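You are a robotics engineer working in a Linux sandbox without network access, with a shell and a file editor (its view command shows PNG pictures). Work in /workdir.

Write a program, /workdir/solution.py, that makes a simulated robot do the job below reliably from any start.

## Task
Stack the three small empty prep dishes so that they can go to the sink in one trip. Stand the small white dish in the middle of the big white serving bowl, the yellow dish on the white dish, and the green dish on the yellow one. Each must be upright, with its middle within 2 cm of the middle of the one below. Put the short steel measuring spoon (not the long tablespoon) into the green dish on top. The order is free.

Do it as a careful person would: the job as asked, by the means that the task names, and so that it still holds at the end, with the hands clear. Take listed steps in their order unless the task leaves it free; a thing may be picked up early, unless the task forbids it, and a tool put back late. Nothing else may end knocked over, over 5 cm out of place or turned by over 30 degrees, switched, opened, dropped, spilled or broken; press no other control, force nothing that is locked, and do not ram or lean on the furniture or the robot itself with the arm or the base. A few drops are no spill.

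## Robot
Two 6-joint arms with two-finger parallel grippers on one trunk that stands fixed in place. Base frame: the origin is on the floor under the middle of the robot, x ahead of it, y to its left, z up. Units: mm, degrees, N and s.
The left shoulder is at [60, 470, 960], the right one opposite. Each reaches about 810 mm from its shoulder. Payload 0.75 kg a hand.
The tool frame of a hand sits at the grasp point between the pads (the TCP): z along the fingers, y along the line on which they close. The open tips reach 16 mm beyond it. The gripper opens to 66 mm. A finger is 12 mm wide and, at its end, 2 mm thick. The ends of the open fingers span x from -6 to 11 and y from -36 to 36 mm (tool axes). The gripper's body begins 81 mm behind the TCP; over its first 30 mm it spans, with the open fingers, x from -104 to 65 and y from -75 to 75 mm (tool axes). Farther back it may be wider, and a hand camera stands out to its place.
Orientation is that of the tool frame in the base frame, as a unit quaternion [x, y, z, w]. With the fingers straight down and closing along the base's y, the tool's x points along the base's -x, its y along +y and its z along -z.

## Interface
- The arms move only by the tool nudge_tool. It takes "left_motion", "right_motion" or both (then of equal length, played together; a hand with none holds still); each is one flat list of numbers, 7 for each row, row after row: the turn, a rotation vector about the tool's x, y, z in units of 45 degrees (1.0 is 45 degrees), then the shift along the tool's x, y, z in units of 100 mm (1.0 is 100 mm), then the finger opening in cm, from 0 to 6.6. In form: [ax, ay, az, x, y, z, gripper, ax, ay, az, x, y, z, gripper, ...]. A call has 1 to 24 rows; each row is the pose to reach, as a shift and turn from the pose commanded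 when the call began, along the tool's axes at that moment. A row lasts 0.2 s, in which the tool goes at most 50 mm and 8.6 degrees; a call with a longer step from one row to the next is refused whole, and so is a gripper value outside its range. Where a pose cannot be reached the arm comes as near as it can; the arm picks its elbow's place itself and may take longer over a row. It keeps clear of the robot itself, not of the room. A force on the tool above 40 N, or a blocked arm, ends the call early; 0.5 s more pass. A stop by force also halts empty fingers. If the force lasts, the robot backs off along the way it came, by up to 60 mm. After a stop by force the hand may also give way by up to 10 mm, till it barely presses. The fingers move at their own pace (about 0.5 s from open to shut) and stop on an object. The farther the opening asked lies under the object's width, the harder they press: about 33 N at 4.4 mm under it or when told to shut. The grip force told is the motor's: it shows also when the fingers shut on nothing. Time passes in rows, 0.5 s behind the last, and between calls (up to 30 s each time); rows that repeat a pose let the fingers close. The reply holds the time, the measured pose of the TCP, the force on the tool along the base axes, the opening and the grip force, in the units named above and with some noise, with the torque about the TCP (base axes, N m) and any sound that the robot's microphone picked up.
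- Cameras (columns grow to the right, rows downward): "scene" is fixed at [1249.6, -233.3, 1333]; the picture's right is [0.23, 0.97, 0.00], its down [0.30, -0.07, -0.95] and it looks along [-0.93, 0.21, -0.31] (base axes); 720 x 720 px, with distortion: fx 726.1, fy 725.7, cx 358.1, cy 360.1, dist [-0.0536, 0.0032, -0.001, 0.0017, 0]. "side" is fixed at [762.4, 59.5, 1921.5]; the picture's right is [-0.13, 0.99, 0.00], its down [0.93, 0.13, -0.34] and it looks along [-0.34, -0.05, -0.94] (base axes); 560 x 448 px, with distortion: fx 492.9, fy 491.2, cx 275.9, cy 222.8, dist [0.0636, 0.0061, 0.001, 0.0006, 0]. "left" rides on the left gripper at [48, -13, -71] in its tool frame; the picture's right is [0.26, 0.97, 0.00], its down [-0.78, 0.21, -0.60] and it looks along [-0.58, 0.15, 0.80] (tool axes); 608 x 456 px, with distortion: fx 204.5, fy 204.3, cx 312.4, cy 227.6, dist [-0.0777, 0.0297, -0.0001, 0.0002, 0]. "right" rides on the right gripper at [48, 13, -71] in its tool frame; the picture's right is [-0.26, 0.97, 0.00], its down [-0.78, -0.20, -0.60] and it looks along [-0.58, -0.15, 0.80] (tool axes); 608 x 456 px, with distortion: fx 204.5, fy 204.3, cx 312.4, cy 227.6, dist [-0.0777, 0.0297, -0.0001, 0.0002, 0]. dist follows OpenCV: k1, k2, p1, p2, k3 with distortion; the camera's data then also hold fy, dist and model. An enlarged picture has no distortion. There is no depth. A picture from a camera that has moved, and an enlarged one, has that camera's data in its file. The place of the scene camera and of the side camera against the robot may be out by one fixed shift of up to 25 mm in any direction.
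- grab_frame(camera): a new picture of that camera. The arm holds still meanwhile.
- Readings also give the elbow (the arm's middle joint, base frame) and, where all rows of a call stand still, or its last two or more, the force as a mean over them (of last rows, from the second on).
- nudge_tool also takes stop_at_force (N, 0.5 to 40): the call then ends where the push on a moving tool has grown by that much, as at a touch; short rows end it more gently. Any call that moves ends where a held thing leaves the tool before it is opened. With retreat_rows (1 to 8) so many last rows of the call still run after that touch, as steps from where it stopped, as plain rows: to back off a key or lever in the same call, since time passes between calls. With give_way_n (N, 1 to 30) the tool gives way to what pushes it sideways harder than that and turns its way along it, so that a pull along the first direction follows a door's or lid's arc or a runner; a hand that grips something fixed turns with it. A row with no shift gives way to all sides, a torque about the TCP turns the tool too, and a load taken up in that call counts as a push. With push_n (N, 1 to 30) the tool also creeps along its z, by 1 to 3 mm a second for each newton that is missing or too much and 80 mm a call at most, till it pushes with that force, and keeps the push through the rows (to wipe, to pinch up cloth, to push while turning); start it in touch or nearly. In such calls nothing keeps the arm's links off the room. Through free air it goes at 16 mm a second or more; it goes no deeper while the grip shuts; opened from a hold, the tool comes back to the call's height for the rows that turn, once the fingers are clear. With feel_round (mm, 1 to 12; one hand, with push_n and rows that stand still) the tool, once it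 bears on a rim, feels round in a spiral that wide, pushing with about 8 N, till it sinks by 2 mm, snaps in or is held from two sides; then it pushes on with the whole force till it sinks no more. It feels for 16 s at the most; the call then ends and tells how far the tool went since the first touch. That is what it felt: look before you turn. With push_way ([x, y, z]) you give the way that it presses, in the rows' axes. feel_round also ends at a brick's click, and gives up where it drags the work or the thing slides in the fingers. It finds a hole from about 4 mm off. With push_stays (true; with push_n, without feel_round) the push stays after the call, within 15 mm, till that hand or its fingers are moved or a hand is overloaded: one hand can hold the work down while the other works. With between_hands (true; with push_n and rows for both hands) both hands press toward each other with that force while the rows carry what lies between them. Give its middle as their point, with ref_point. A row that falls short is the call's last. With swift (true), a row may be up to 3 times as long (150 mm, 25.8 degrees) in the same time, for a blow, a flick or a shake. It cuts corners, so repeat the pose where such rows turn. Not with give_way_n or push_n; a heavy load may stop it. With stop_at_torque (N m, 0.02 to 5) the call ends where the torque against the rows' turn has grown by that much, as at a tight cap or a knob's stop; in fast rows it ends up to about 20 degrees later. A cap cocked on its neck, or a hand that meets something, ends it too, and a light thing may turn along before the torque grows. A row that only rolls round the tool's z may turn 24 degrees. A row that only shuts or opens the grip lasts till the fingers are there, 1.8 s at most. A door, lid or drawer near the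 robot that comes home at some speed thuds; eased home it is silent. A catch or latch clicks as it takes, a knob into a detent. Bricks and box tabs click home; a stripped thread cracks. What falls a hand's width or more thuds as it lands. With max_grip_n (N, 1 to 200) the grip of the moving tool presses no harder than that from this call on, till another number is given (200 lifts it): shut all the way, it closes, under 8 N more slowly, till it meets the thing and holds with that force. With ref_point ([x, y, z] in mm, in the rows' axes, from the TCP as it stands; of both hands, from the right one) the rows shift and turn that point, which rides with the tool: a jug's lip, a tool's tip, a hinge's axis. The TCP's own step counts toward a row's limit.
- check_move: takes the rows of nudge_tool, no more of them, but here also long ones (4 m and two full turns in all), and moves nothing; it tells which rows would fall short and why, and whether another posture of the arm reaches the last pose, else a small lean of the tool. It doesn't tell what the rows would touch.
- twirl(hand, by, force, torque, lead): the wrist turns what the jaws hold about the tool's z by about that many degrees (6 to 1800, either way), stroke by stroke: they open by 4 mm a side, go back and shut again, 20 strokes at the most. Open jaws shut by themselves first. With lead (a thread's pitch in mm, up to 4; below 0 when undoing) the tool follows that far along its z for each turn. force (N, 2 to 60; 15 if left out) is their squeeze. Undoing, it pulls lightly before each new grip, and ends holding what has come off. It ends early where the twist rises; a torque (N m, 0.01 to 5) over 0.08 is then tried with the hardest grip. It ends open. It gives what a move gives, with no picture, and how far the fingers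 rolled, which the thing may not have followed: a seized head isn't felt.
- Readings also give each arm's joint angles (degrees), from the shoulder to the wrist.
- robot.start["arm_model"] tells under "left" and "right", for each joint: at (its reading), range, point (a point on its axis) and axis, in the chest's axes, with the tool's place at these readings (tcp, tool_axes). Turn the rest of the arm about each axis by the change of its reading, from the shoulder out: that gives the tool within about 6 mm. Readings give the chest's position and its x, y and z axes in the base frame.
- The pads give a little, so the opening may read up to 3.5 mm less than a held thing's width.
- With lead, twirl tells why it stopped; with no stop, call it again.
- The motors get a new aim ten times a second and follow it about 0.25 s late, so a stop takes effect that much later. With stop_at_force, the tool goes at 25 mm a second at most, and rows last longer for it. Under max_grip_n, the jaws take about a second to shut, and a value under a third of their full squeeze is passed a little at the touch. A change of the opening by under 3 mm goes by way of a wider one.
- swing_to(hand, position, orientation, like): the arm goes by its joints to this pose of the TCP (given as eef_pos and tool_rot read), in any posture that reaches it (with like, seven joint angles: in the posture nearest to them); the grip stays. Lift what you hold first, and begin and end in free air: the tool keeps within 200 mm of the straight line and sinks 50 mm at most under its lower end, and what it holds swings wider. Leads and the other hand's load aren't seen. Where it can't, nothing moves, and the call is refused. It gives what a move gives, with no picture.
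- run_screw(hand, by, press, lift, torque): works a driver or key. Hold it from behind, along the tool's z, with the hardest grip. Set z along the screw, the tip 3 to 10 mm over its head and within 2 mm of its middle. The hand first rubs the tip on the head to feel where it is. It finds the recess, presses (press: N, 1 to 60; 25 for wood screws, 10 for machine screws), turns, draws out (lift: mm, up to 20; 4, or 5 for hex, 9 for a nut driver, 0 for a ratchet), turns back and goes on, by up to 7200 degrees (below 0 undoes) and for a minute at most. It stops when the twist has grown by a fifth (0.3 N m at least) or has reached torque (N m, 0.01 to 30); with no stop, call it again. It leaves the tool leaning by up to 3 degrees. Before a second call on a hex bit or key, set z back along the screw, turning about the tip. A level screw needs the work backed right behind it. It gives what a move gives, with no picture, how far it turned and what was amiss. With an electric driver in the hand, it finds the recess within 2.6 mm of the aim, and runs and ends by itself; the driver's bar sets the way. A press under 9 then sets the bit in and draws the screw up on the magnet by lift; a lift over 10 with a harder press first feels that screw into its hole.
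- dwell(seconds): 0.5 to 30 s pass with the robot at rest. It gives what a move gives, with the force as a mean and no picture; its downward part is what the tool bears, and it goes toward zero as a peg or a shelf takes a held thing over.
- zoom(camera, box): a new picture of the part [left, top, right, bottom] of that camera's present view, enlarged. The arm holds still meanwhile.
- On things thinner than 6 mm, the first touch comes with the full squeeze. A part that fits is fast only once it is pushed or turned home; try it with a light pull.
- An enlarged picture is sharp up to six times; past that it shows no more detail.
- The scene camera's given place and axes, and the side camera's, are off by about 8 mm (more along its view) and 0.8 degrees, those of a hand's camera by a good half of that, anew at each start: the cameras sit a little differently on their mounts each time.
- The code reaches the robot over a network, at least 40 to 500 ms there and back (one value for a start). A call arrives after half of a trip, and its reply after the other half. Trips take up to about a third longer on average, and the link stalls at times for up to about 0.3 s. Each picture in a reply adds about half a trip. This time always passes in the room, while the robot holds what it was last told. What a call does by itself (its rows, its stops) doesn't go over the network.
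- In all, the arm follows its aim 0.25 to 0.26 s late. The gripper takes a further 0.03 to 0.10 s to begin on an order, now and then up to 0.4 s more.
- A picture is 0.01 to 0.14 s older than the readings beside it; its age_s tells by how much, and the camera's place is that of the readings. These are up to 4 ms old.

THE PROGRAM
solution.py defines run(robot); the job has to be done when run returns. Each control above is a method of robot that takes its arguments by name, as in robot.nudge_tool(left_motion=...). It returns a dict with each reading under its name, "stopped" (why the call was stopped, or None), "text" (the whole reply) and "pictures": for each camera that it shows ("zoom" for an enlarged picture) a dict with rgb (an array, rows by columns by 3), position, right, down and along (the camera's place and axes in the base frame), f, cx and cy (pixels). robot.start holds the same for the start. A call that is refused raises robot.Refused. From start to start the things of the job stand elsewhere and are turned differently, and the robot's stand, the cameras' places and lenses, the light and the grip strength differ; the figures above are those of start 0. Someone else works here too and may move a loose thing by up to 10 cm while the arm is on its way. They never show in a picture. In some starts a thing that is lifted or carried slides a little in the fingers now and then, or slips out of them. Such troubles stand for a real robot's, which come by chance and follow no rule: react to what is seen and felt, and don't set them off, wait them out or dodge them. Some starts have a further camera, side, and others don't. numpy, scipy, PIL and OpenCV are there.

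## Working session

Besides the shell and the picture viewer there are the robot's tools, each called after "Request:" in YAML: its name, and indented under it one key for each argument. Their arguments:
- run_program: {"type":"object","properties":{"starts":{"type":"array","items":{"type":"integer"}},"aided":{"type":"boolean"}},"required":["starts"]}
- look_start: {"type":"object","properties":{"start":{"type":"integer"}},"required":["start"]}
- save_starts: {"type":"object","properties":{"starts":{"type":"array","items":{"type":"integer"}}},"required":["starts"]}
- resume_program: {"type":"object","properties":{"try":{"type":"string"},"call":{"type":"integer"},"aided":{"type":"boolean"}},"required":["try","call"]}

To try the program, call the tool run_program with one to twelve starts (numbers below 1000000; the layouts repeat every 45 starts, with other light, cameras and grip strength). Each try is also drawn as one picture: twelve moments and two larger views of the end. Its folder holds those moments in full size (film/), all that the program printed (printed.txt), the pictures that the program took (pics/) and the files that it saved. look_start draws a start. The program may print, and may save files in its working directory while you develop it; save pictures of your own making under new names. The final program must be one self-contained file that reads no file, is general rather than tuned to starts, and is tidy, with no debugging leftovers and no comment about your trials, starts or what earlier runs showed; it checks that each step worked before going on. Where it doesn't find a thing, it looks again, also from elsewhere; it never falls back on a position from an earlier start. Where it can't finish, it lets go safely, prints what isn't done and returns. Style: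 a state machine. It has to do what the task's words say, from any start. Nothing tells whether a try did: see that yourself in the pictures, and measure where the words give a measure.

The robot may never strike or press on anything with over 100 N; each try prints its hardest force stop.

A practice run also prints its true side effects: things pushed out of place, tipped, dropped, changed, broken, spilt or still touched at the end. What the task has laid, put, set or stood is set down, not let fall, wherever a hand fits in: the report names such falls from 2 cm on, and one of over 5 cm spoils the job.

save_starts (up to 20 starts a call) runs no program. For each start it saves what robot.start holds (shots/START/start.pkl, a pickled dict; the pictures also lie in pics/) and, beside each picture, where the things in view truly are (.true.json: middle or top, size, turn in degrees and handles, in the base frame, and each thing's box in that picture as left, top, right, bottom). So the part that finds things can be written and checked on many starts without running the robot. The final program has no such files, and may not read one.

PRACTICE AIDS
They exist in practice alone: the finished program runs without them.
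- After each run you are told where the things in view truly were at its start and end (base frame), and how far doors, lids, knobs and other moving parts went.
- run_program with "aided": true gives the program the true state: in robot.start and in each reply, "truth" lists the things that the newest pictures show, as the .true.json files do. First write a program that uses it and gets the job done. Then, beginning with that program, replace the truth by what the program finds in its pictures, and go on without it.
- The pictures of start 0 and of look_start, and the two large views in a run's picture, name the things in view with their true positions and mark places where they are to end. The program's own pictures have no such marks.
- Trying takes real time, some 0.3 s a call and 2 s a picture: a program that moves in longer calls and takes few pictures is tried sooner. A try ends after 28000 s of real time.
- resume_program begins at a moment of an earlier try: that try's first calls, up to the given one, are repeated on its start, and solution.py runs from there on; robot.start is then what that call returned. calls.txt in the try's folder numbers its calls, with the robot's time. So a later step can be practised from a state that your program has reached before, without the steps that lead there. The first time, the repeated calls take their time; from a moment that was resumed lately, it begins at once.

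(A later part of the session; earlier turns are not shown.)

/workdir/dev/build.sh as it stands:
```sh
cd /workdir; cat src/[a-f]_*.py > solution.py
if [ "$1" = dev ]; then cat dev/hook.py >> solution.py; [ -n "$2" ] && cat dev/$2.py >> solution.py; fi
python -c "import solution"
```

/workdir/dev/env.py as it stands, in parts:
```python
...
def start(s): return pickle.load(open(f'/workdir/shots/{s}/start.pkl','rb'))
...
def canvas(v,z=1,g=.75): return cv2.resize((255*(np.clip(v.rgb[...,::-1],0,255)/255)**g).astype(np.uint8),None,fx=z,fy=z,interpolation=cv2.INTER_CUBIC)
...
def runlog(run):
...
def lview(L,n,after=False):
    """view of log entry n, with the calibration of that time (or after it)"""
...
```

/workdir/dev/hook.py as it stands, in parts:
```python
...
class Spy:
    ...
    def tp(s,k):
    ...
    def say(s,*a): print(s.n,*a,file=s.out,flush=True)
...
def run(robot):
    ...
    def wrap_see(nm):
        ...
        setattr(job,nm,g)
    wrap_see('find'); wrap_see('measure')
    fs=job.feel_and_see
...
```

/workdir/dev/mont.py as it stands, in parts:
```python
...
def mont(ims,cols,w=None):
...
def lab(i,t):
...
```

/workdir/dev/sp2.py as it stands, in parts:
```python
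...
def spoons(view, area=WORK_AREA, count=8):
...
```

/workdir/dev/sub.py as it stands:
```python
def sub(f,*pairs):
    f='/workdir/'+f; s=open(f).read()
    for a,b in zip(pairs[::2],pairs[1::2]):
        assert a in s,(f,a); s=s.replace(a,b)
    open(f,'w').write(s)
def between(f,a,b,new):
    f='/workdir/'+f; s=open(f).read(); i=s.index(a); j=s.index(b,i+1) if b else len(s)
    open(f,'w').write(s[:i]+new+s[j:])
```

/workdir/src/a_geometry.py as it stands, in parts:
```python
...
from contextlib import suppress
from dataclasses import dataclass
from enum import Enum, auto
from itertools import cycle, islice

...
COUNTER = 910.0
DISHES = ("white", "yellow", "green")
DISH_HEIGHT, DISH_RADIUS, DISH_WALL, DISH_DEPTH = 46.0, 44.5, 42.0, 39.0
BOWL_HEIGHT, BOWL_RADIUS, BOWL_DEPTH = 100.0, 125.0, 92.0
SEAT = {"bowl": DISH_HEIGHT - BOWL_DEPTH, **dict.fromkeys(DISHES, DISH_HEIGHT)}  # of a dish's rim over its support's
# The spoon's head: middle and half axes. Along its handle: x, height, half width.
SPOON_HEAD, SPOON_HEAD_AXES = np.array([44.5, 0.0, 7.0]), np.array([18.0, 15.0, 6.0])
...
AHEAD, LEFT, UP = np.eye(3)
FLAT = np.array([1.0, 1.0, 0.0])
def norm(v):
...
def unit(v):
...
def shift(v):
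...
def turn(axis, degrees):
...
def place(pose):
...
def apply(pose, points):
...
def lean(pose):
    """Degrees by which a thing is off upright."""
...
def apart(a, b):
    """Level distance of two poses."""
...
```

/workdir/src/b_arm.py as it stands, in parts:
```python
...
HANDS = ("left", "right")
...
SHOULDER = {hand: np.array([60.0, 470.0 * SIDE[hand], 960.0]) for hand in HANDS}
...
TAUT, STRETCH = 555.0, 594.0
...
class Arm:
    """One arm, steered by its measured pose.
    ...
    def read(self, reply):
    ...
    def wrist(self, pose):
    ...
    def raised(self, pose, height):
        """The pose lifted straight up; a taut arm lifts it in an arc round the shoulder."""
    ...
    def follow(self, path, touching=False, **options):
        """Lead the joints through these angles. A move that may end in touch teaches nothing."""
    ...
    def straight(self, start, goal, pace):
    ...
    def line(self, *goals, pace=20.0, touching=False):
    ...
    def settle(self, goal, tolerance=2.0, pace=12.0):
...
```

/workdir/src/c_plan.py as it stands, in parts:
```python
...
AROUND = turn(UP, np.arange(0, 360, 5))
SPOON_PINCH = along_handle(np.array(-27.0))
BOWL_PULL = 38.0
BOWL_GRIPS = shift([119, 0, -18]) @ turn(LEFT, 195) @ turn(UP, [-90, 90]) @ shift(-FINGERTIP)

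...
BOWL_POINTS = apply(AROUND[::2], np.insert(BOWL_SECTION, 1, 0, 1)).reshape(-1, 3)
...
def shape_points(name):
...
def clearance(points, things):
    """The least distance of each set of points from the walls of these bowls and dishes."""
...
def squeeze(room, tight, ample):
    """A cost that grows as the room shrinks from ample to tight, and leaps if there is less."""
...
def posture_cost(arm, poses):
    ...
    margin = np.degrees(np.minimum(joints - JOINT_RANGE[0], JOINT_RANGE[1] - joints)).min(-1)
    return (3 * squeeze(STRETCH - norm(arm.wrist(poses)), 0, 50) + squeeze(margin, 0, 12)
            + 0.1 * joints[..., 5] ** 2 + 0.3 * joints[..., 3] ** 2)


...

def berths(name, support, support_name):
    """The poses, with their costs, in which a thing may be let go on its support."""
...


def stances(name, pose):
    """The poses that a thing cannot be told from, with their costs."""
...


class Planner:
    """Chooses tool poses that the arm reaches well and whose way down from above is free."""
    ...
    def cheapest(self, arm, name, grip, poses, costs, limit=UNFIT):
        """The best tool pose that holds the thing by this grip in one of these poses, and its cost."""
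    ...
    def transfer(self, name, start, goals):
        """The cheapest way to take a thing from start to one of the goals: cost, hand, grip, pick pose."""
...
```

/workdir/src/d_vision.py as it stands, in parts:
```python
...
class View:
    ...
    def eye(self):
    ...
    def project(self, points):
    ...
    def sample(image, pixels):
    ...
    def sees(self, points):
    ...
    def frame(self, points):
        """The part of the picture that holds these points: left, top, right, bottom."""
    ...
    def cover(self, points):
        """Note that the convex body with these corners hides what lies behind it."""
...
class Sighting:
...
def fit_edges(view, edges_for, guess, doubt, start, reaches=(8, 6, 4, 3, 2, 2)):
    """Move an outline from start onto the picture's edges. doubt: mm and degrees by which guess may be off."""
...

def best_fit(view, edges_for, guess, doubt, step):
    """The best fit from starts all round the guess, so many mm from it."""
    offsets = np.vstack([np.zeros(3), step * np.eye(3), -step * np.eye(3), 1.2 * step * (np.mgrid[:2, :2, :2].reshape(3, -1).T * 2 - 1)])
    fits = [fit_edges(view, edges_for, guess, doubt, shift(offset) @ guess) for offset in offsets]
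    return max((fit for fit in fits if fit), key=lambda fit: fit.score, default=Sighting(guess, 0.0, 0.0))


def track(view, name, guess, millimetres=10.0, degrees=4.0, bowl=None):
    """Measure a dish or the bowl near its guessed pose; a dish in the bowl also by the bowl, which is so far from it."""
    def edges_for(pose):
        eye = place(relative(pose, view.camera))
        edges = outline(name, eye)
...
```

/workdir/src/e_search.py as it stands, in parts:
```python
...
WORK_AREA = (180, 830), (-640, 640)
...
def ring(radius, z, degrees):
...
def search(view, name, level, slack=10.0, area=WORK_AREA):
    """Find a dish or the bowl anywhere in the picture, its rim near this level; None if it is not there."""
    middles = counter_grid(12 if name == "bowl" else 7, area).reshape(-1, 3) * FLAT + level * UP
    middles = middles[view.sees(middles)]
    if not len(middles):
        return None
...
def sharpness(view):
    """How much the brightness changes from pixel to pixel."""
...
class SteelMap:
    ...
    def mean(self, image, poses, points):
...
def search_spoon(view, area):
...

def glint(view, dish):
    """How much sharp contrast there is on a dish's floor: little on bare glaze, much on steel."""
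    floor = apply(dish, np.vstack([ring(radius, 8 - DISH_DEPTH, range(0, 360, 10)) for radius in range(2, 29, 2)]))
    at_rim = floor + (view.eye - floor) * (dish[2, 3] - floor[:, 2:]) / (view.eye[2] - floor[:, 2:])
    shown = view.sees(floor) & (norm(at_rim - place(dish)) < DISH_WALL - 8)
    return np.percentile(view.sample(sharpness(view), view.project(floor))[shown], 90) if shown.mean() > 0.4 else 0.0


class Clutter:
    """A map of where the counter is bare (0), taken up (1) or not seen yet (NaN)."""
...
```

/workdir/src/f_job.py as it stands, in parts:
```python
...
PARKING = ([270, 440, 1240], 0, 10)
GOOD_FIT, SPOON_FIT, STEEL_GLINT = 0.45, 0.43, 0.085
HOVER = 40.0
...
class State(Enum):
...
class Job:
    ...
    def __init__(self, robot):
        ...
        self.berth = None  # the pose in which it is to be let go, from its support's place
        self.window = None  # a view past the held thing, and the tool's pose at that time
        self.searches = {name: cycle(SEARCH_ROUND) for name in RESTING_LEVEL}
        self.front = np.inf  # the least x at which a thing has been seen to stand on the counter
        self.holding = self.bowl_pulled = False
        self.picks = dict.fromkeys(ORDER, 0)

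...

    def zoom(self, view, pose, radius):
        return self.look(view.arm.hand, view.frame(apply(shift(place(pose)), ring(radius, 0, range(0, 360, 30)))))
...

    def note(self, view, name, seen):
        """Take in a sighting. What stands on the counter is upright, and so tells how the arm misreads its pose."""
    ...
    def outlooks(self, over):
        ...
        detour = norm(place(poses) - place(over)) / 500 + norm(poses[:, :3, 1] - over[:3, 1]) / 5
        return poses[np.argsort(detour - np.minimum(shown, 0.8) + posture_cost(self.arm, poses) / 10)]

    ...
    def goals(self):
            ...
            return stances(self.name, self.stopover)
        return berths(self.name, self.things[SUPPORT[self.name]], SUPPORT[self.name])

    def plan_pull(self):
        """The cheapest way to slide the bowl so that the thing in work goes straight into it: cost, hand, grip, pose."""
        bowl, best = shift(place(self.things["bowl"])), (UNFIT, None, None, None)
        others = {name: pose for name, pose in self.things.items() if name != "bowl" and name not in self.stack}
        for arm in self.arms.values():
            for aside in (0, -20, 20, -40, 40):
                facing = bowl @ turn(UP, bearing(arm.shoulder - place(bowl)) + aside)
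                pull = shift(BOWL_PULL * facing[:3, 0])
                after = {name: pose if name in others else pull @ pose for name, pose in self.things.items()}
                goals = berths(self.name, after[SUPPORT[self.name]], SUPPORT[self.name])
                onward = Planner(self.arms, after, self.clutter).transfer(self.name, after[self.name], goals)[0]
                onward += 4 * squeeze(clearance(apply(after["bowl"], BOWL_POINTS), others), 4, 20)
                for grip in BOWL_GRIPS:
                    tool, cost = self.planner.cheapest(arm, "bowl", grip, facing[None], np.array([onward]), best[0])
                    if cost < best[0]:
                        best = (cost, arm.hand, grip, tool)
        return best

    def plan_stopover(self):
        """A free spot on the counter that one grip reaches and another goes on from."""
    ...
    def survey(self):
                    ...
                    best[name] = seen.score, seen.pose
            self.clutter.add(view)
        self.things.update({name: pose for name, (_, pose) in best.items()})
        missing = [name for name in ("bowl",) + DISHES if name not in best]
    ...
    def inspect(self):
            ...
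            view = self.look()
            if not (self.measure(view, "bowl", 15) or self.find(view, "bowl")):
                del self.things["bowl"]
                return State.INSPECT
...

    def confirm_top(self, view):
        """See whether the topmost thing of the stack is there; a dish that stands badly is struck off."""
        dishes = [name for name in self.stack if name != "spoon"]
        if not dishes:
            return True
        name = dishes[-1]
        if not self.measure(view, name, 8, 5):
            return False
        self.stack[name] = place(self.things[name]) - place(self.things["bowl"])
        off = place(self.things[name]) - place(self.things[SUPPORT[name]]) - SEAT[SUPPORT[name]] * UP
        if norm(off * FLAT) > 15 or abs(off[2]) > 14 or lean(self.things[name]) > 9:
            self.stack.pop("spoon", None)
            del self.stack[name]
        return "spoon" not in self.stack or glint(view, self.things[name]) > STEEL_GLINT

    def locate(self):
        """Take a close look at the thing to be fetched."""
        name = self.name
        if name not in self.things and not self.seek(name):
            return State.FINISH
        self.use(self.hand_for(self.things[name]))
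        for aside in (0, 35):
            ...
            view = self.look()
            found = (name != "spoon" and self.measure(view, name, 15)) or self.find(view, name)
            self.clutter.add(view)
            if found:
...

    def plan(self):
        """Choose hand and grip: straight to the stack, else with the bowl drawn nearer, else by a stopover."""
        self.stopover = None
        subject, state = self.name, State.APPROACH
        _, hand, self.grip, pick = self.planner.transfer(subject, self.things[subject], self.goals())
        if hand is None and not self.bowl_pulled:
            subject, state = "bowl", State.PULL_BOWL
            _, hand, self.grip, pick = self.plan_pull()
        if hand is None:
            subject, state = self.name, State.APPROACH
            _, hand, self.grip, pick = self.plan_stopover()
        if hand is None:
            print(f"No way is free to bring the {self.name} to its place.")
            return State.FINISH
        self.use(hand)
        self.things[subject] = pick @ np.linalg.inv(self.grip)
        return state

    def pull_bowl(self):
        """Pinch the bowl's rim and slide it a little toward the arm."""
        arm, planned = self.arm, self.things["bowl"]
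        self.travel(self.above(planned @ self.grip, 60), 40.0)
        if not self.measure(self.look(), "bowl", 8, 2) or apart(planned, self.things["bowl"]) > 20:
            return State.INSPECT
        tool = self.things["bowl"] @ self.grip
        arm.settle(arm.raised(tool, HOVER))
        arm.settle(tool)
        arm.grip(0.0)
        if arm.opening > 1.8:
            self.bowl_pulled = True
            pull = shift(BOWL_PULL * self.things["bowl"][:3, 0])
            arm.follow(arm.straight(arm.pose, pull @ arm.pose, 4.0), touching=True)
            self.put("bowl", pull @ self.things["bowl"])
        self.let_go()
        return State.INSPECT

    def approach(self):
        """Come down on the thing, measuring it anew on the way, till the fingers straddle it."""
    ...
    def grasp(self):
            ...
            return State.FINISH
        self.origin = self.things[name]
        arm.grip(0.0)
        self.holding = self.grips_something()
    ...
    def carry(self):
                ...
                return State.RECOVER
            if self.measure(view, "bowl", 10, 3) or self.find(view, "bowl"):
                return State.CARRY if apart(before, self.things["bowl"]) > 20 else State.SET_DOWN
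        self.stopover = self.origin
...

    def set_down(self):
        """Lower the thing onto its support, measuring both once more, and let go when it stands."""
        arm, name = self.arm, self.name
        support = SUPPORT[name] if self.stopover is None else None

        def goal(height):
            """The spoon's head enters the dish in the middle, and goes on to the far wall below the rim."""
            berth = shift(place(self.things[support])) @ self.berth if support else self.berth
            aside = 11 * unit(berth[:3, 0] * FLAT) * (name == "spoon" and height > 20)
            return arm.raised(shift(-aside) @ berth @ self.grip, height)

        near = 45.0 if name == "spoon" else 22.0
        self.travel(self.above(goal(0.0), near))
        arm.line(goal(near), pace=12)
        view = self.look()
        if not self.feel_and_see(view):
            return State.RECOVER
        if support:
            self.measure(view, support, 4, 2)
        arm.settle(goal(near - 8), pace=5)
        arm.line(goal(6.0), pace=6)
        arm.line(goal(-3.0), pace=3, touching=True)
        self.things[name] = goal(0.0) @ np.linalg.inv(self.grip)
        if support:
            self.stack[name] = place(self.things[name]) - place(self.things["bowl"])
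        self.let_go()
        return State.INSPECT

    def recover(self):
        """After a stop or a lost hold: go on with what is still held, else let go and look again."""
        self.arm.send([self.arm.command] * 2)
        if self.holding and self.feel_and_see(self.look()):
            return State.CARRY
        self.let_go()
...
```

View /tmp/a.png

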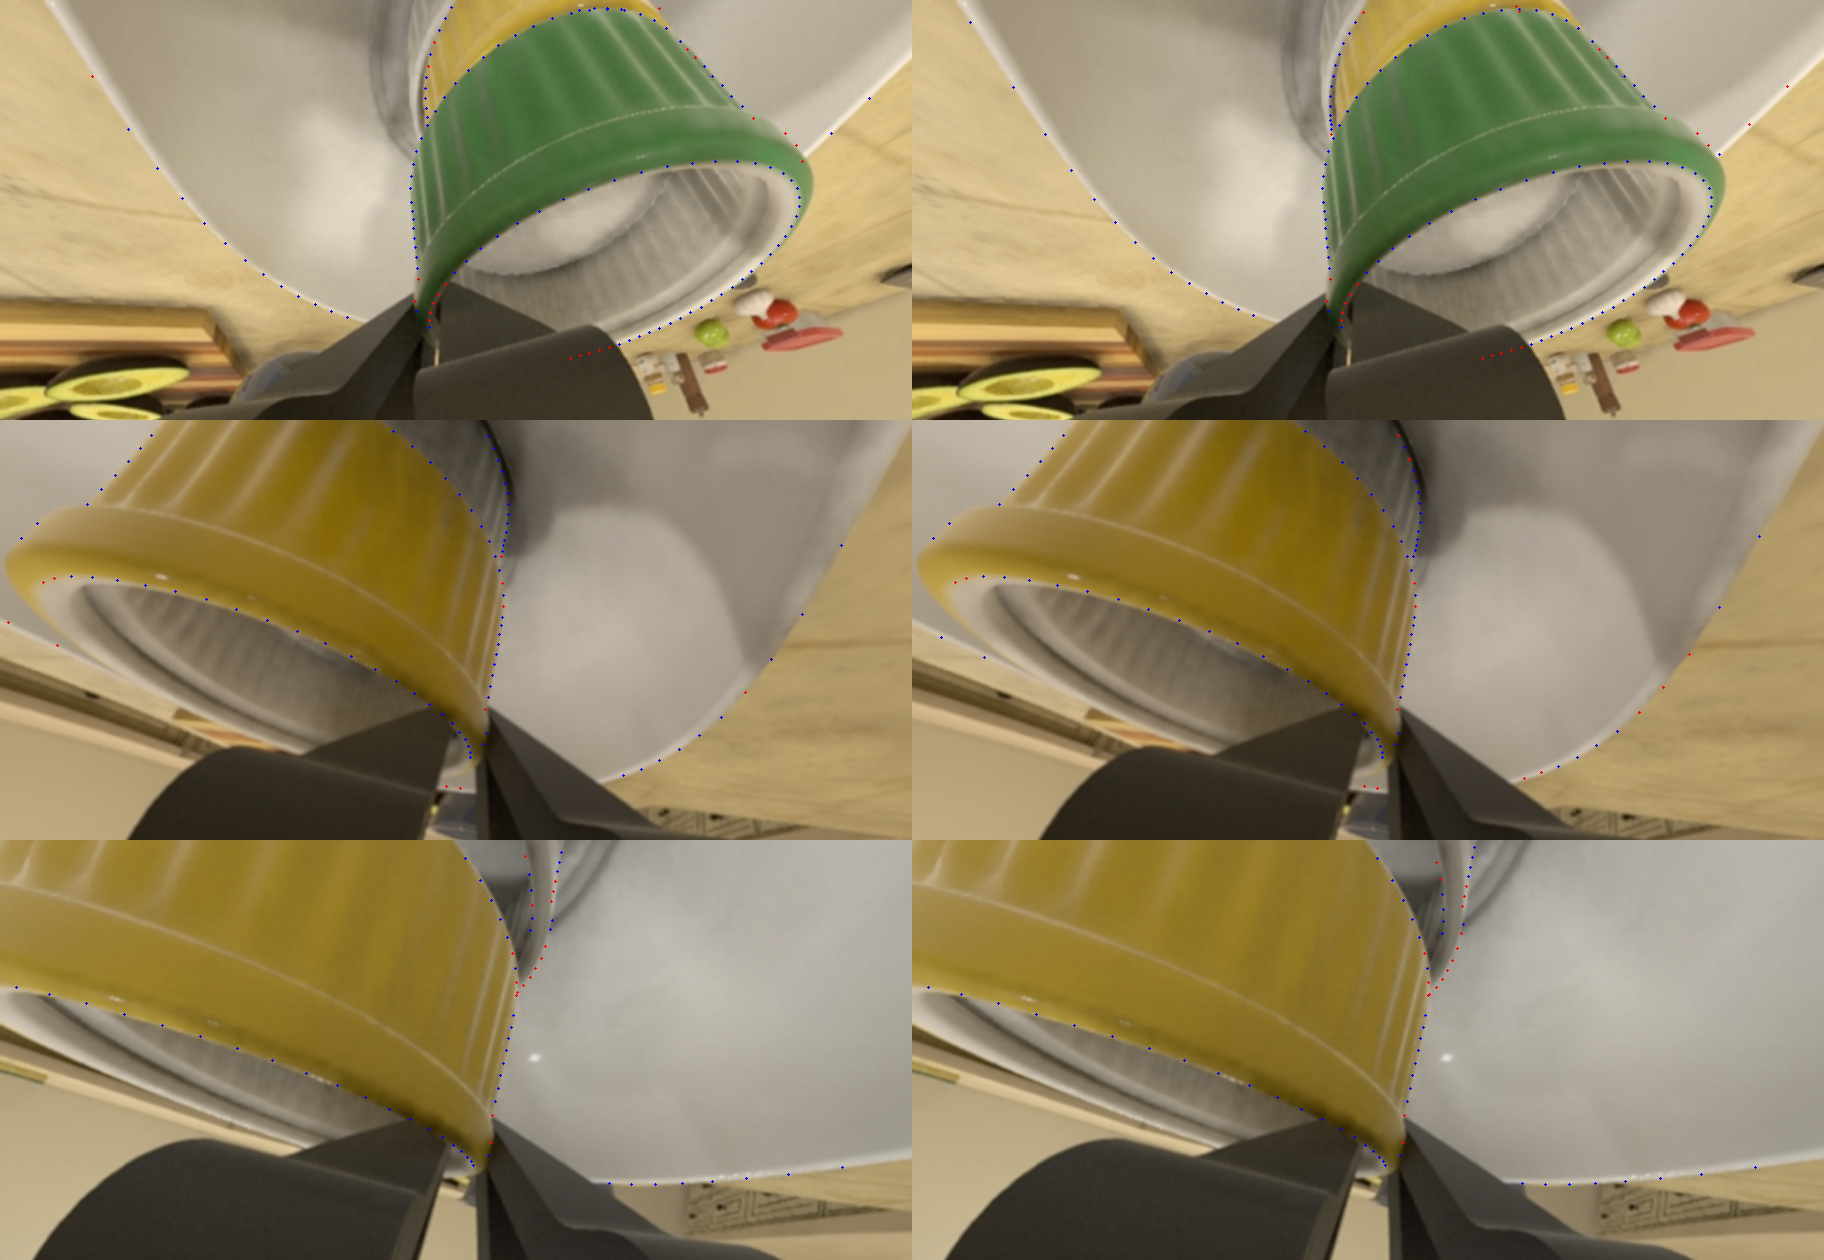

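```bash
cd /workdir; export OMP_NUM_THREADS=1; cp -r src src_ctx5; cat > /tmp/e.py <<'E'
exec(open('/workdir/dev/sub.py').read())
sub('src/a_geometry.py','''DISHES = ("white", "yellow", "green")
''','''DISHES = ("white", "yellow", "green")
ORDER = DISHES + ("spoon",)
SUPPORT = dict(zip(ORDER, ("bowl",) + DISHES))
''')
f='src/c_plan.py'
sub(f,'''BOWL_PULL = 38.0
''','''BOWL_PULL, STAGGER = 38.0, 7.0
''','''    return (3 * squeeze(STRETCH - norm(arm.wrist(poses)), 0, 50) + squeeze(margin, 0, 12)
''','''    spare = STRETCH - norm(arm.wrist(poses))
    return (3 * squeeze(spare, 0, 50) + 4 * squeeze(spare, 0, 18) + squeeze(margin, 0, 12)
''')
between(f,'def berths(','def stances(','''def stagger(name, things):
    """The level direction in which a thing's weight should lie off the middle of its support.

    A dish's foot is hardly wider than the mouth below, so it never covers all of it, and a load toward the
    gap tips it in. Small steps that all go the same way keep the load away from every gap.
    """
    support = SUPPORT[name]
    if support == "bowl":
        return np.zeros(3)
    way = 2 * unit((SHOULDER["left"] - place(things[support])) * FLAT)
    return unit(way + (place(things[support]) - place(things["white"])) * FLAT)


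def seat(name, things):
    """The pose in which a dish is to stand in the stack."""
    return shift(place(things[SUPPORT[name]]) + SEAT[SUPPORT[name]] * UP + STAGGER * stagger(name, things))


def berths(name, things):
    """The poses, with their costs, in which a thing may be let go on its support."""
    if name != "spoon":
        gaps = np.array([0.0, 4.0, 8.0])
        poses = seat(name, things) @ shift(np.outer(gaps, UP))[:, None] @ AROUND
        return poses.reshape(-1, 4, 4), np.repeat(gaps / 2, len(AROUND))
    poses, costs = [], []
    crosswise = 2 * (AROUND[:, :3, 0] @ stagger(name, things) - 0.15) ** 2
    for pitch in (38, 48, 58):
        for roll in range(-180, 180, 20):
            lying = shift([17, 0, 20 - DISH_DEPTH]) @ turn(LEFT, pitch) @ turn(AHEAD, roll) @ shift(-SPOON_HEAD)
            poses.append(shift(place(things[SUPPORT[name]])) @ AROUND @ lying)
            costs.append(((pitch - 38) / 14) ** 2 + min(abs(roll) / 35, 2) ** 2 + crosswise)
    return np.concatenate(poses), np.concatenate(costs)


''')
open('/workdir/'+f,'a').write('''@@''')
s=open('/workdir/'+f).read().replace('\n\n@@','''
    def forecast(self, names):
        """What it costs to stack these things in turn, as far as their places are known."""
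        things, total = dict(self.things), 0.0
        planner = Planner(self.arms, things, self.clutter)
        for name in names:
            if name in things:
                total += min(planner.transfer(name, things[name], berths(name, things))[0], 25.0)
            if name != "spoon":
                things[name] = seat(name, things)
        return total


''')
open('/workdir/'+f,'w').write(s)
between('src/d_vision.py','def best_fit(','def track(','''def best_fit(view, edges_for, guess, doubt, step):
    """The best fit from starts all round the guess, so many mm from it, and then all round that fit."""
    offsets = step * np.vstack([np.zeros(3), np.eye(3), -np.eye(3), 1.2 * (np.mgrid[:2, :2, :2].reshape(3, -1).T * 2 - 1)])
    best = Sighting(guess, 0.0, 0.0)
    for _ in range(2):
        fits = [fit_edges(view, edges_for, guess, doubt, shift(offset) @ best.pose) for offset in offsets]
        best = max([best, *filter(None, fits)], key=lambda fit: fit.score)
    return best


''')
E
python /tmp/e.py; tail -22 src/c_plan.py; cat > dev/tplan.py <<'E'
exec(open('/workdir/dev/env.py').read())
class R: start=start(0)
arms={h:Arm(R,h) for h in HANDS}
class C: under=staticmethod(lambda p:0)
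def detail(T):
    T=dict(T); pl=Planner(arms,T,C); out=[]
    for name in ORDER:
        goals=berths(name,T); cost,hand,grip,pick=pl.transfer(name,T[name],goals)
        if hand:
            tool,_=pl.cheapest(arms[hand],name,grip,*goals)
            out.append('%s%s %.1f t%.0f %.0f/%.0f'%(name[0],hand[0].upper(),cost,180-lean(tool),norm(arms[hand].wrist(pick)),norm(arms[hand].wrist(tool))))
        else: out.append(name[0]+' NONE')
        if name!='spoon': T[name]=seat(name,T)
    return ' | '.join(out)
for s in (range(45) if len(sys.argv)<2 else map(int,sys.argv[1].split(','))):
    T=poses(s); t0=time.time(); c0=Planner(arms,T,C).forecast(ORDER); r=''
    if c0>9:
        cs={b:Planner(arms,{**T,'bowl':shift(BOWL_PULL*turn(UP,b)[:3,0])@T['bowl']},C).forecast(ORDER) for b in (130,155,180,205,230)}
        b=min(cs,key=cs.get); r='\n     pull %d %.1f '%(b,cs[b])+detail({**T,'bowl':shift(BOWL_PULL*turn(UP,b)[:3,0])@T['bowl']})+' %.0fs'%(time.time()-t0)
    if c0>6: print(s,'%.1f'%c0,detail(T),r,flush=True)
E
timeout 560 python dev/tplan.py
```

```text
        best = (UNFIT, None, None, None)
        for arm in self.arms.values():
            for grip, cost in grips(name):
                pick, more = self.cheapest(arm, name, grip, *stances(name, start), best[0] - cost)
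                if cost + more < best[0]:
                    cost += more + self.cheapest(arm, name, grip, *goals, best[0] - cost - more)[1]
                    if cost < best[0]:
                        best = (cost, arm.hand, grip, pick)
        return best

    def forecast(self, names):
        """What it costs to stack these things in turn, as far as their places are known."""
        things, total = dict(self.things), 0.0
        planner = Planner(self.arms, things, self.clutter)
        for name in names:
            if name in things:
                total += min(planner.transfer(name, things[name], berths(name, things))[0], 25.0)
            if name != "spoon":
                things[name] = seat(name, things)
        return total


0 10.4 wL 1.4 t25 305/568 | yL 7.6 t49 581/554 | gR 0.7 t34 496/552 | sR 0.6 t52 484/543 
     pull 180 8.6 wL 0.5 t22 316/556 | yL 7.3 t49 581/549 | gR 0.4 t28 517/552 | sR 0.4 t48 484/543 3s
6 33.7 w NONE | yL 5.4 t46 456/575 | gR 0.7 t34 446/546 | sR 2.6 t51 408/539 
     pull 130 8.7 wL 3.7 t31 324/579 | yL 1.7 t37 468/569 | gR 0.7 t34 444/549 | sR 2.6 t51 408/543 6s
7 44.1 w NONE | yL 10.6 t49 500/589 | gR 4.2 t49 556/580 | sR 4.3 t70 561/563 
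     pull 155 19.7 wL 9.7 t37 447/589 | yL 3.7 t43 503/573 | gR 3.0 t49 556/567 | sR 3.3 t70 561/549 6s
9 8.4 wL 3.1 t31 360/573 | yL 1.4 t37 495/563 | gR 1.8 t46 500/557 | sR 2.1 t68 440/541 
10 45.1 w NONE | yL 17.7 t52 593/561 | gR 1.2 t43 546/547 | sR 1.1 t58 449/546 
     pull 130 22.6 wL 4.2 t31 369/582 | yL 15.9 t52 593/564 | gR 1.3 t43 546/550 | sR 1.3 t58 449/549 4s
11 8.1 wL 0.0 t10 385/460 | yL 0.3 t25 547/424 | gL 3.4 t49 576/361 | sR 4.4 t70 504/575 
12 8.4 wL 0.0 t10 467/508 | yL 1.2 t37 557/435 | gR 3.8 t49 550/579 | sR 3.4 t70 457/561 
18 20.3 wL 1.8 t28 409/565 | yL 0.8 t34 538/555 | gR 9.0 t55 541/587 | sR 8.8 t67 457/564 
     pull 205 12.2 wL 1.0 t25 420/561 | yL 0.6 t31 545/551 | gR 3.1 t49 537/572 | sR 7.4 t72 530/549 3s
19 18.2 wL 0.5 t22 377/554 | yL 12.9 t52 588/535 | gR 2.0 t46 486/562 | sR 2.8 t68 561/546 
     pull 205 15.8 wL 0.3 t19 387/552 | yL 13.0 t52 588/516 | gR 1.1 t40 489/553 | sR 1.5 t58 536/546 3s
20 6.2 wL 2.6 t28 319/578 | yL 1.2 t37 449/558 | gR 0.9 t37 425/550 | sR 1.5 t58 378/531 
22 44.7 w NONE | yL 5.2 t46 485/574 | gR 9.1 t55 546/586 | sR 5.5 t78 394/569 
     pull 180 15.5 wL 4.9 t34 343/578 | yL 2.3 t37 505/576 | gR 4.2 t49 400/578 | sR 4.2 t68 375/563 6s
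23 13.3 wL 0.0 t16 375/543 | yL 1.0 t34 561/496 | gL 4.6 t49 581/461 | sR 7.6 t89 520/559 
     pull 155 10.8 wL 0.0 t10 396/535 | yL 1.0 t34 561/463 | gL 3.3 t49 573/426 | sR 6.5 t80 520/580 3s
26 18.0 wL 4.7 t34 353/575 | yL 2.1 t37 487/574 | gR 6.6 t52 471/584 | sR 4.7 t70 549/576 
     pull 180 8.9 wL 1.9 t28 374/568 | yL 0.9 t34 497/558 | gR 3.2 t46 470/579 | sR 2.9 t70 549/551 4s
28 7.9 wL 2.6 t28 363/577 | yL 1.2 t37 504/557 | gR 1.6 t46 546/553 | sR 2.5 t61 462/552 
29 6.8 wL 1.6 t28 313/563 | yL 0.7 t34 532/553 | gR 2.0 t46 478/563 | sR 2.4 t68 467/548 
30 6.6 wL 1.4 t25 303/568 | yL 0.7 t34 526/549 | gR 2.0 t46 425/558 | sR 2.5 t68 422/544 
31 18.8 wL 3.1 t31 385/573 | yL 11.1 t52 582/550 | gR 2.0 t46 446/559 | sR 2.5 t68 473/543 
     pull 180 15.2 wL 1.4 t25 407/568 | yL 11.0 t52 582/553 | gR 1.2 t40 445/556 | sR 1.6 t58 446/546 4s
32 20.7 wR 14.7 t40 592/399 | yR 6.0 t46 580/542 | gR 0.0 t10 441/544 | sR 0.0 t38 364/499 
     pull 230 19.0 wR 14.7 t40 592/373 | yR 4.3 t46 581/446 | gR 0.0 t10 441/513 | sR 0.0 t38 364/470 11s
33 6.4 wL 3.3 t31 323/576 | yL 1.6 t37 528/566 | gR 0.5 t31 375/547 | sR 0.9 t48 380/545 
35 6.3 wL 0.0 t10 355/512 | yL 0.0 t13 546/514 | gR 2.7 t46 509/576 | sR 3.5 t68 555/548 
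40 10.3 wL 3.1 t31 396/573 | yL 1.4 t37 500/562 | gR 3.0 t49 551/569 | sR 2.9 t70 455/551 
     pull 180 5.7 wL 1.3 t25 418/567 | yL 0.7 t34 510/547 | gR 1.9 t46 558/555 | sR 1.8 t68 455/541 3s
```

```bash
cd /workdir; export OMP_NUM_THREADS=1; cat > /tmp/e.py <<'E'
exec(open('/workdir/dev/sub.py').read())
f='src/f_job.py'
sub(f,'''ORDER = DISHES + ("spoon",)
SUPPORT = dict(zip(ORDER, ("bowl",) + DISHES))
''','','GOOD_FIT, SPOON_FIT, STEEL_GLINT = 0.45, 0.43, 0.085','POOR_FIT, GOOD_FIT, SURE_FIT = 0.3, 0.45, 0.78\nSPOON_FIT, STEEL_GLINT = 0.43, 0.085',
'''        return berths(self.name, self.things[SUPPORT[self.name]], SUPPORT[self.name])
''','''        return berths(self.name, self.things)
''',
'''        self.window = None ''','''        self.pull = None  # the shift that is to bring the bowl nearer
        self.window = None ''',
'''        self.holding = self.bowl_pulled = False
''','''        self.holding = self.bowl_pulled = self.bowl_rechecked = False
''','''            self.clutter.add(view)
        self.things.update({name: pose''','''            if "spoon" not in self.things:
                self.find(view, "spoon")
            self.clutter.add(view)
        self.things.update({name: pose''',
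'''            if not (self.measure(view, "bowl", 15) or self.find(view, "bowl")):
                del''','''            if not self.refind(view, "bowl", 15):
                del''',
'''            found = (name != "spoon" and self.measure(view, name, 15)) or self.find(view, name)
''','''            found = self.find(view, name) if name == "spoon" else self.refind(view, name, 15)
''',
'''            if self.measure(view, "bowl", 10, 3) or self.find(view, "bowl"):
''','''            if self.refind(view, "bowl", 12):
''','np.minimum(shown, 0.8)','np.minimum(shown, 0.65)',
'''        self.origin = self.things[name]
''','''        self.origin, self.bowl_rechecked = self.things[name], False
''')
between(f,'    def zoom(','    def note(','''    def spoons(self, view, area):
        """The places that look like the spoon, clear of the dishes and the bowl."""
        view = copy(view)
        view.depth = view.depth.copy()
        for name, pose in self.things.items():
            if name != "spoon":
                view.cover(apply(pose, 1.12 * shape_points(name)))
        return search_spoon(view, area)

    def find(self, view, name):
        """Search a view for a thing on the counter and note its pose; what may be the spoon is seen enlarged."""
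        if name != "spoon":
            seen = search(view, name, RESTING_LEVEL[name], 10 if view.arm else 20)
            return seen and self.note(view, name, seen)
        tried = []
        for guess in self.spoons(view, WORK_AREA):
            if guess.score > 0.25 and len(tried) < 3 and all(apart(guess.pose, pose) > 60 for pose in tried):
                tried.append(guess.pose)
                enlarged = self.look(view.arm.hand, view.frame(place(guess.pose) + ring(125, 0, range(0, 360, 30))))
                for seen in self.spoons(enlarged, around(guess.pose, 130))[:1]:
                    if seen.score > SPOON_FIT:
                        return self.note(view, name, seen)
        return None

    def measure(self, view, name, millimetres=10.0, degrees=4.0):
        """Measure a thing afresh near where it is known to be."""
        known = self.things[name]
        if name != "spoon":
            seen = track(view, name, known, millimetres, degrees)
            return self.note(view, name, seen) if seen.quality > GOOD_FIT else None
        for seen in search_spoon(view, around(known, 130)):
            if seen.score > 0.8 * SPOON_FIT and apart(seen.pose, known) < 25 and seen.pose[:3, 0] @ known[:3, 0] > 0.93:
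                return self.note(view, name, seen)
        return None

    def refind(self, view, name, millimetres):
        """Measure a dish or the bowl where it was; unless it surely is there, search the whole view too."""
        seen = track(view, name, self.things[name], millimetres)
        if seen.quality < SURE_FIT:
            seen = max(filter(None, (seen, search(view, name, RESTING_LEVEL[name]))), key=lambda seen: seen.quality)
        return self.note(view, name, seen) if seen.quality > GOOD_FIT else None

    def measure_support(self, view, millimetres):
        """Measure the top of the stack and the bowl as one; False if they are in view but do not fit."""
        support, bowl = SUPPORT[self.name], place(self.things["bowl"])
        top = place(self.things[support])
        seen = track(view, support, shift(top), millimetres, 1.5, None if support == "bowl" else bowl - top)
        if seen.quality > GOOD_FIT:
            self.put("bowl", shift(place(seen.pose) + bowl - top))
        return seen.doubt is None or seen.quality > POOR_FIT

''')
between(f,'    def plan_pull(','    def plan_stopover(','''    def plan_pull(self):
        """A way to slide the bowl that eases the rest of the job by much: cost, hand, grip, pose."""
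        rest = [name for name in ORDER if name not in self.stack]
        best = (self.planner.forecast(rest) - (15 if self.stack else 5), None, None, None)
        loose = {name: pose for name, pose in self.things.items() if name in rest}
        facings = shift(place(self.things["bowl"])) @ AROUND
        for way in turn(UP, np.arange(130, 231, 25))[:, :3, 0] if best[0] > 3 else ():
            pull = shift(BOWL_PULL * way)
            after = {name: pose if name in rest else pull @ pose for name, pose in self.things.items()}
            onward = Planner(self.arms, after, self.clutter).forecast(rest)
            onward += 4 * squeeze(clearance(apply(after["bowl"], BOWL_POINTS), loose), 4, 20)
            for arm, grip in product(self.arms.values(), BOWL_GRIPS):
                costs = 4 * (1 - facings[:, :3, 0] @ way) + posture_cost(arm, pull @ facings @ grip)
                tool, cost = self.planner.cheapest(arm, "bowl", grip, facings, costs)
                if onward + cost / 4 < best[0]:
                    best, self.pull = (onward + cost / 4, arm.hand, grip, tool), pull
        return best

''')
between(f,'    def confirm_top(','    def locate(','''    def confirm_top(self, view):
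        """See whether the topmost thing of the stack is there; a dish that stands badly is struck off."""
        dishes = [name for name in self.stack if name != "spoon"]
        if not dishes:
            return True
        name = dishes[-1]
        if not self.measure(view, name, 8, 5):
            return False
        middle = place(self.things[name])
        off = middle - place(self.things[SUPPORT[name]]) - SEAT[SUPPORT[name]] * UP
        # Distance is what a picture tells least well, and the height of the seat is known.
        slide = (view.eye - middle) * off[2] / (middle[2] - view.eye[2])
        if abs(off[2]) > 14 or lean(self.things[name]) > 9 or norm(off + slide) > 16.5:
            self.stack.pop("spoon", None)
            del self.stack[name]
            return True
        self.stack[name] = middle + slide - place(self.things["bowl"])
        self.put("bowl", self.things["bowl"])
        return "spoon" not in self.stack or glint(view, self.things[name]) > STEEL_GLINT

''')
between(f,'    def plan(self):','    def approach(self):','''    def plan(self):
        """Draw the bowl nearer if need be; else choose hand and grip, straight to the stack or by a stopover."""
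        self.stopover = None
        if not self.bowl_pulled:
            _, hand, self.grip, pick = self.plan_pull()
            if hand:
                self.use(hand)
                self.things["bowl"] = pick @ np.linalg.inv(self.grip)
                return State.PULL_BOWL
        _, hand, self.grip, pick = self.planner.transfer(self.name, self.things[self.name], self.goals())
        if hand is None:
            _, hand, self.grip, pick = self.plan_stopover()
        if hand is None:
            print(f"No way is free to bring the {self.name} to its place.")
            return State.FINISH
        self.use(hand)
        self.things[self.name] = pick @ np.linalg.inv(self.grip)
        return State.APPROACH

    def pull_bowl(self):
        """Pinch the bowl's rim and slide it a little toward the robot."""
        arm, planned = self.arm, self.things["bowl"]
        self.travel(self.above(planned @ self.grip, 60), 40.0)
        if not self.measure(self.look(), "bowl", 10, 2) or apart(planned, self.things["bowl"]) > 25:
            return State.INSPECT
        tool = self.things["bowl"] @ self.grip
        arm.settle(arm.raised(tool, HOVER))
        arm.settle(tool)
        arm.grip(0.0)
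        if arm.opening > 1.8:
            self.bowl_pulled = True
            arm.follow(arm.straight(arm.pose, self.pull @ arm.pose, 4.0), touching=True)
            self.put("bowl", self.pull @ self.things["bowl"])
        self.let_go()
        return State.INSPECT

''')
between(f,'    def set_down(self):','    def recover(self):','''    def set_down(self):
        """Lower the thing onto its support in ever shorter steps, measuring both on the way, and let go."""
        arm, name = self.arm, self.name
        support = SUPPORT[name] if self.stopover is None else None

        def goal(height):
            """The spoon's head enters the dish in the middle, and goes on toward the wall below the rim."""
            berth = shift(place(self.things[support])) @ self.berth if support else self.berth
            aside = 11 * unit(berth[:3, 0] * FLAT) * (name == "spoon" and height > 20)
            return arm.raised(shift(-aside) @ berth @ self.grip, height)

        def lower(height, **manner):
            """Never upward, for a shoulder that turns round ends far off."""
            arm.line(goal(min(height, arm.pose[2, 3] - goal(0.0)[2, 3] - 3)), **manner)

        self.travel(self.above(goal(0.0), 70.0 if name == "spoon" else 60.0))
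        for doubt, height in ((8, 45.0 if name == "spoon" else 28.0), (3, 28.0 if name == "spoon" else 15.0)):
            view = self.look()
            if not self.feel_and_see(view):
                return State.RECOVER
            if support and not self.measure_support(view, doubt) and not self.bowl_rechecked:
                self.bowl_rechecked = True
                return State.CARRY
            lower(height, pace=10)
        lower(7.0, pace=5)
        arm.line(goal(0.0 if name == "spoon" else -2.0), pace=3, touching=True)
        self.things[name] = goal(0.0) @ np.linalg.inv(self.grip)
        if support:
            self.stack[name] = place(self.things[name]) - place(self.things["bowl"])
        self.let_go()
        return State.INSPECT

''')
sub('src/a_geometry.py','from dataclasses','from copy import copy\nfrom dataclasses','import cycle, islice','import cycle, islice, product')
sub('src/e_search.py','''    middles = middles[view.sees(middles)]
''','''    middles = middles[view.sees(middles[:, None] + ring(BOWL_RADIUS * (name == "bowl"), 0, range(0, 360, 30))).mean(1) > 0.4]
''')
sub('dev/hook.py',"wrap_see('find'); wrap_see('measure')","""wrap_see('find'); wrap_see('measure'); wrap_see('refind')
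    ms=job.measure_support
    def g2(view,mm):
        k=SUPPORT[job.name]; b=place(job.things[k]); r=ms(view,mm); n=job.name
        spy.say('    support',k,r,'change',place(job.things[k])-b,'rel',(place(job.things[k])-place(spy.tp(k)))-(place(job.things[n])-place(spy.tp(n))) if k in spy.T and n in spy.T else ''); return r
    job.measure_support=g2""")
E
python /tmp/e.py; sh dev/build.sh dev
cat > /tmp/c.py <<'E'
exec(open('/workdir/dev/env.py').read())
rows=[]
for d in sorted(glob.glob('runs/01[0134]_*')):
    try: L,M=runlog(d[5:]+('' if d[-1]!='1' else ''))
    except Exception as x: continue
    for i,e in enumerate(L[:-1]):
        T=e['T']
        if e['call']=='grab_frame' and e['state'] in('INSPECT','LOCATE') and 'green' in T and T['green']['centre'][2]>1025 and T['green']['tilt']<3 and 'spoon' in T and e['kw']['camera'] in HANDS and 'green' in L[i+1]['things']:
            v=lview(L,e['n'],True); P=L[i+1]['things']['green']
            if norm(v.eye-place(P))>380 or not v.sees(place(P)[None])[0]: continue
            t=track(v,'green',P,8,3)
            if t.quality<.45: continue
            rows.append((T['spoon']['centre'][2]>1030,v,t.pose,d[5:],e['n']))
pickle.dump([(a,v.__dict__,P,r,n) for a,v,P,r,n in rows],open('/tmp/gl.pkl','wb'))
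ims=[]
for has,v,P,r,n in sorted(rows,key=lambda r:r[0]):
    s=sharpness(v); e=unit((v.eye-place(P))); out=[]
    pts=apply(P,np.vstack([ring(rr,0,range(0,360,6)) for rr in range(2,30,2)]))
    x=v.sample(s,v.project(pts)); out=[np.percentile(x,q) for q in(50,80,95)]
    u=v.project(place(P)[None])[0].astype(int); im=canvas(v)
    ims.append(lab(cv2.resize(cv2.copyMakeBorder(im,100,100,100,100,0)[u[1]+50:u[1]+150,u[0]+40:u[0]+160],(240,200),interpolation=cv2.INTER_CUBIC),' '.join('%.0f'%(1000*o) for o in out)))
cv2.imwrite('/tmp/a.png',mont(ims,7))
E
python /tmp/c.py
```

```text
(no output)
```

View /tmp/a.png

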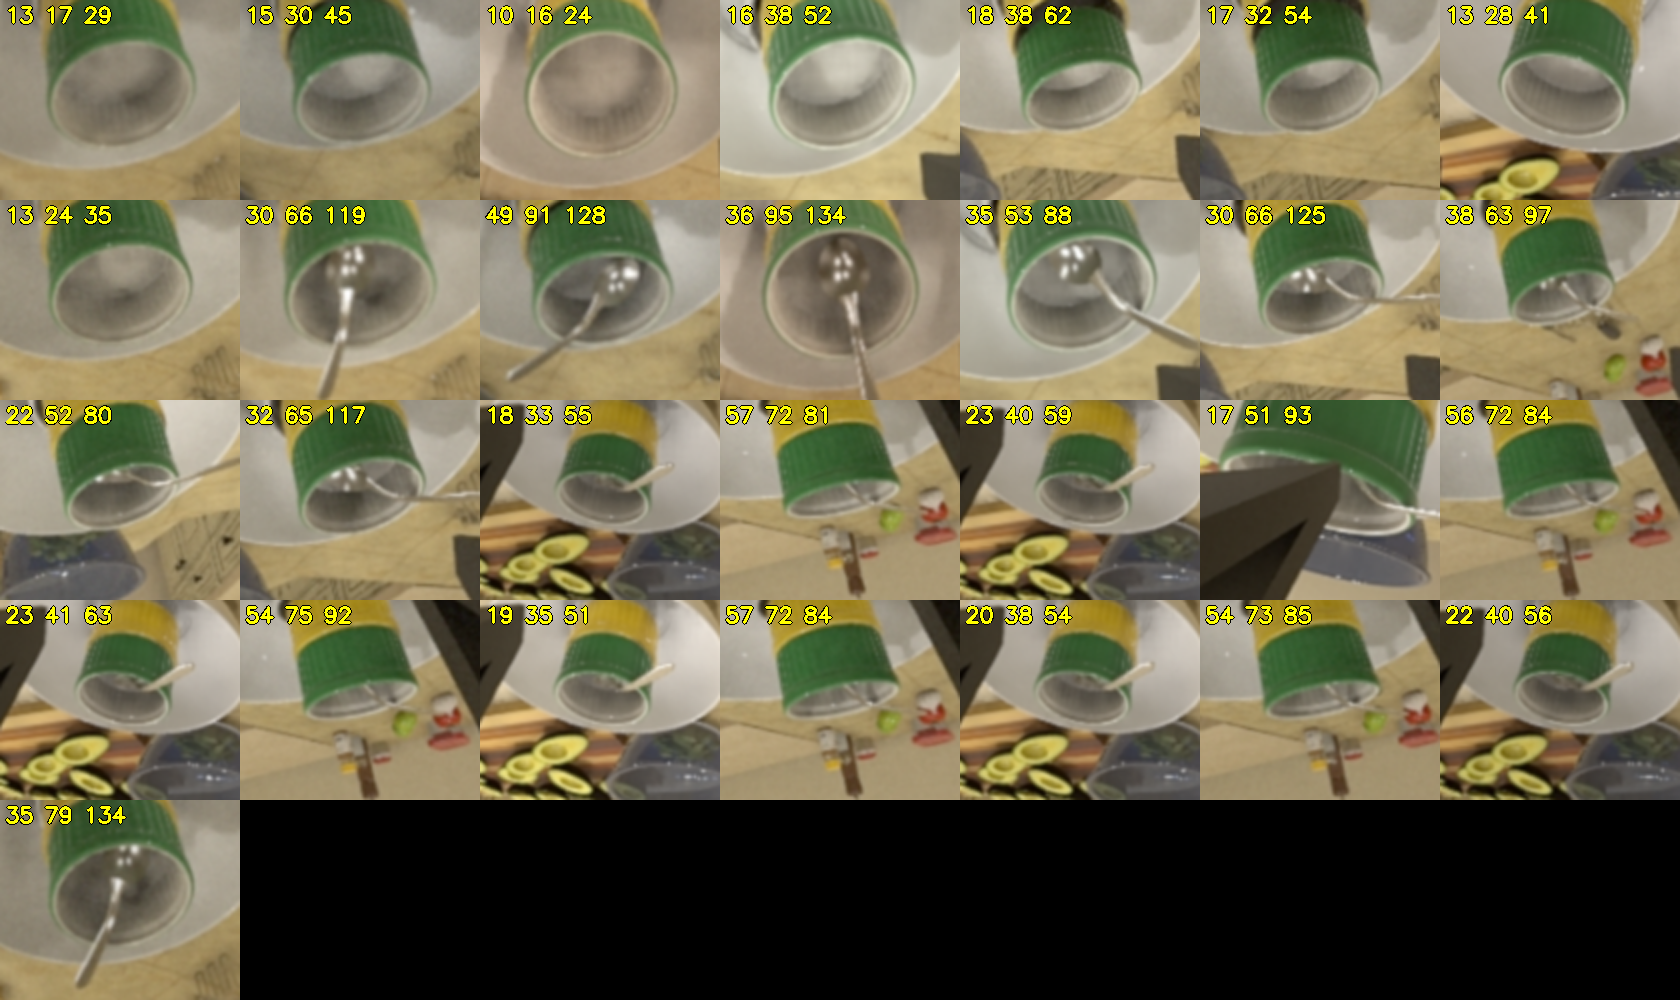

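```bash
cd /workdir; export OMP_NUM_THREADS=1; cat > /tmp/e.py <<'E'
exec(open('/workdir/dev/sub.py').read())
between('src/e_search.py','def glint(','class Clutter','''def glint(view, dish):
    """How much sharp contrast there is in a dish's mouth: little on bare glaze, much on steel."""
    mouth = apply(dish, np.vstack([ring(radius, 0, range(0, 360, 6)) for radius in range(2, 30, 2)]))
    return np.percentile(view.sample(sharpness(view), view.project(mouth)), 95)


''')
sub('src/f_job.py','0.43, 0.085','0.43, 0.066')
E
python /tmp/e.py; sh dev/build.sh dev
```

```text
(no output)
```

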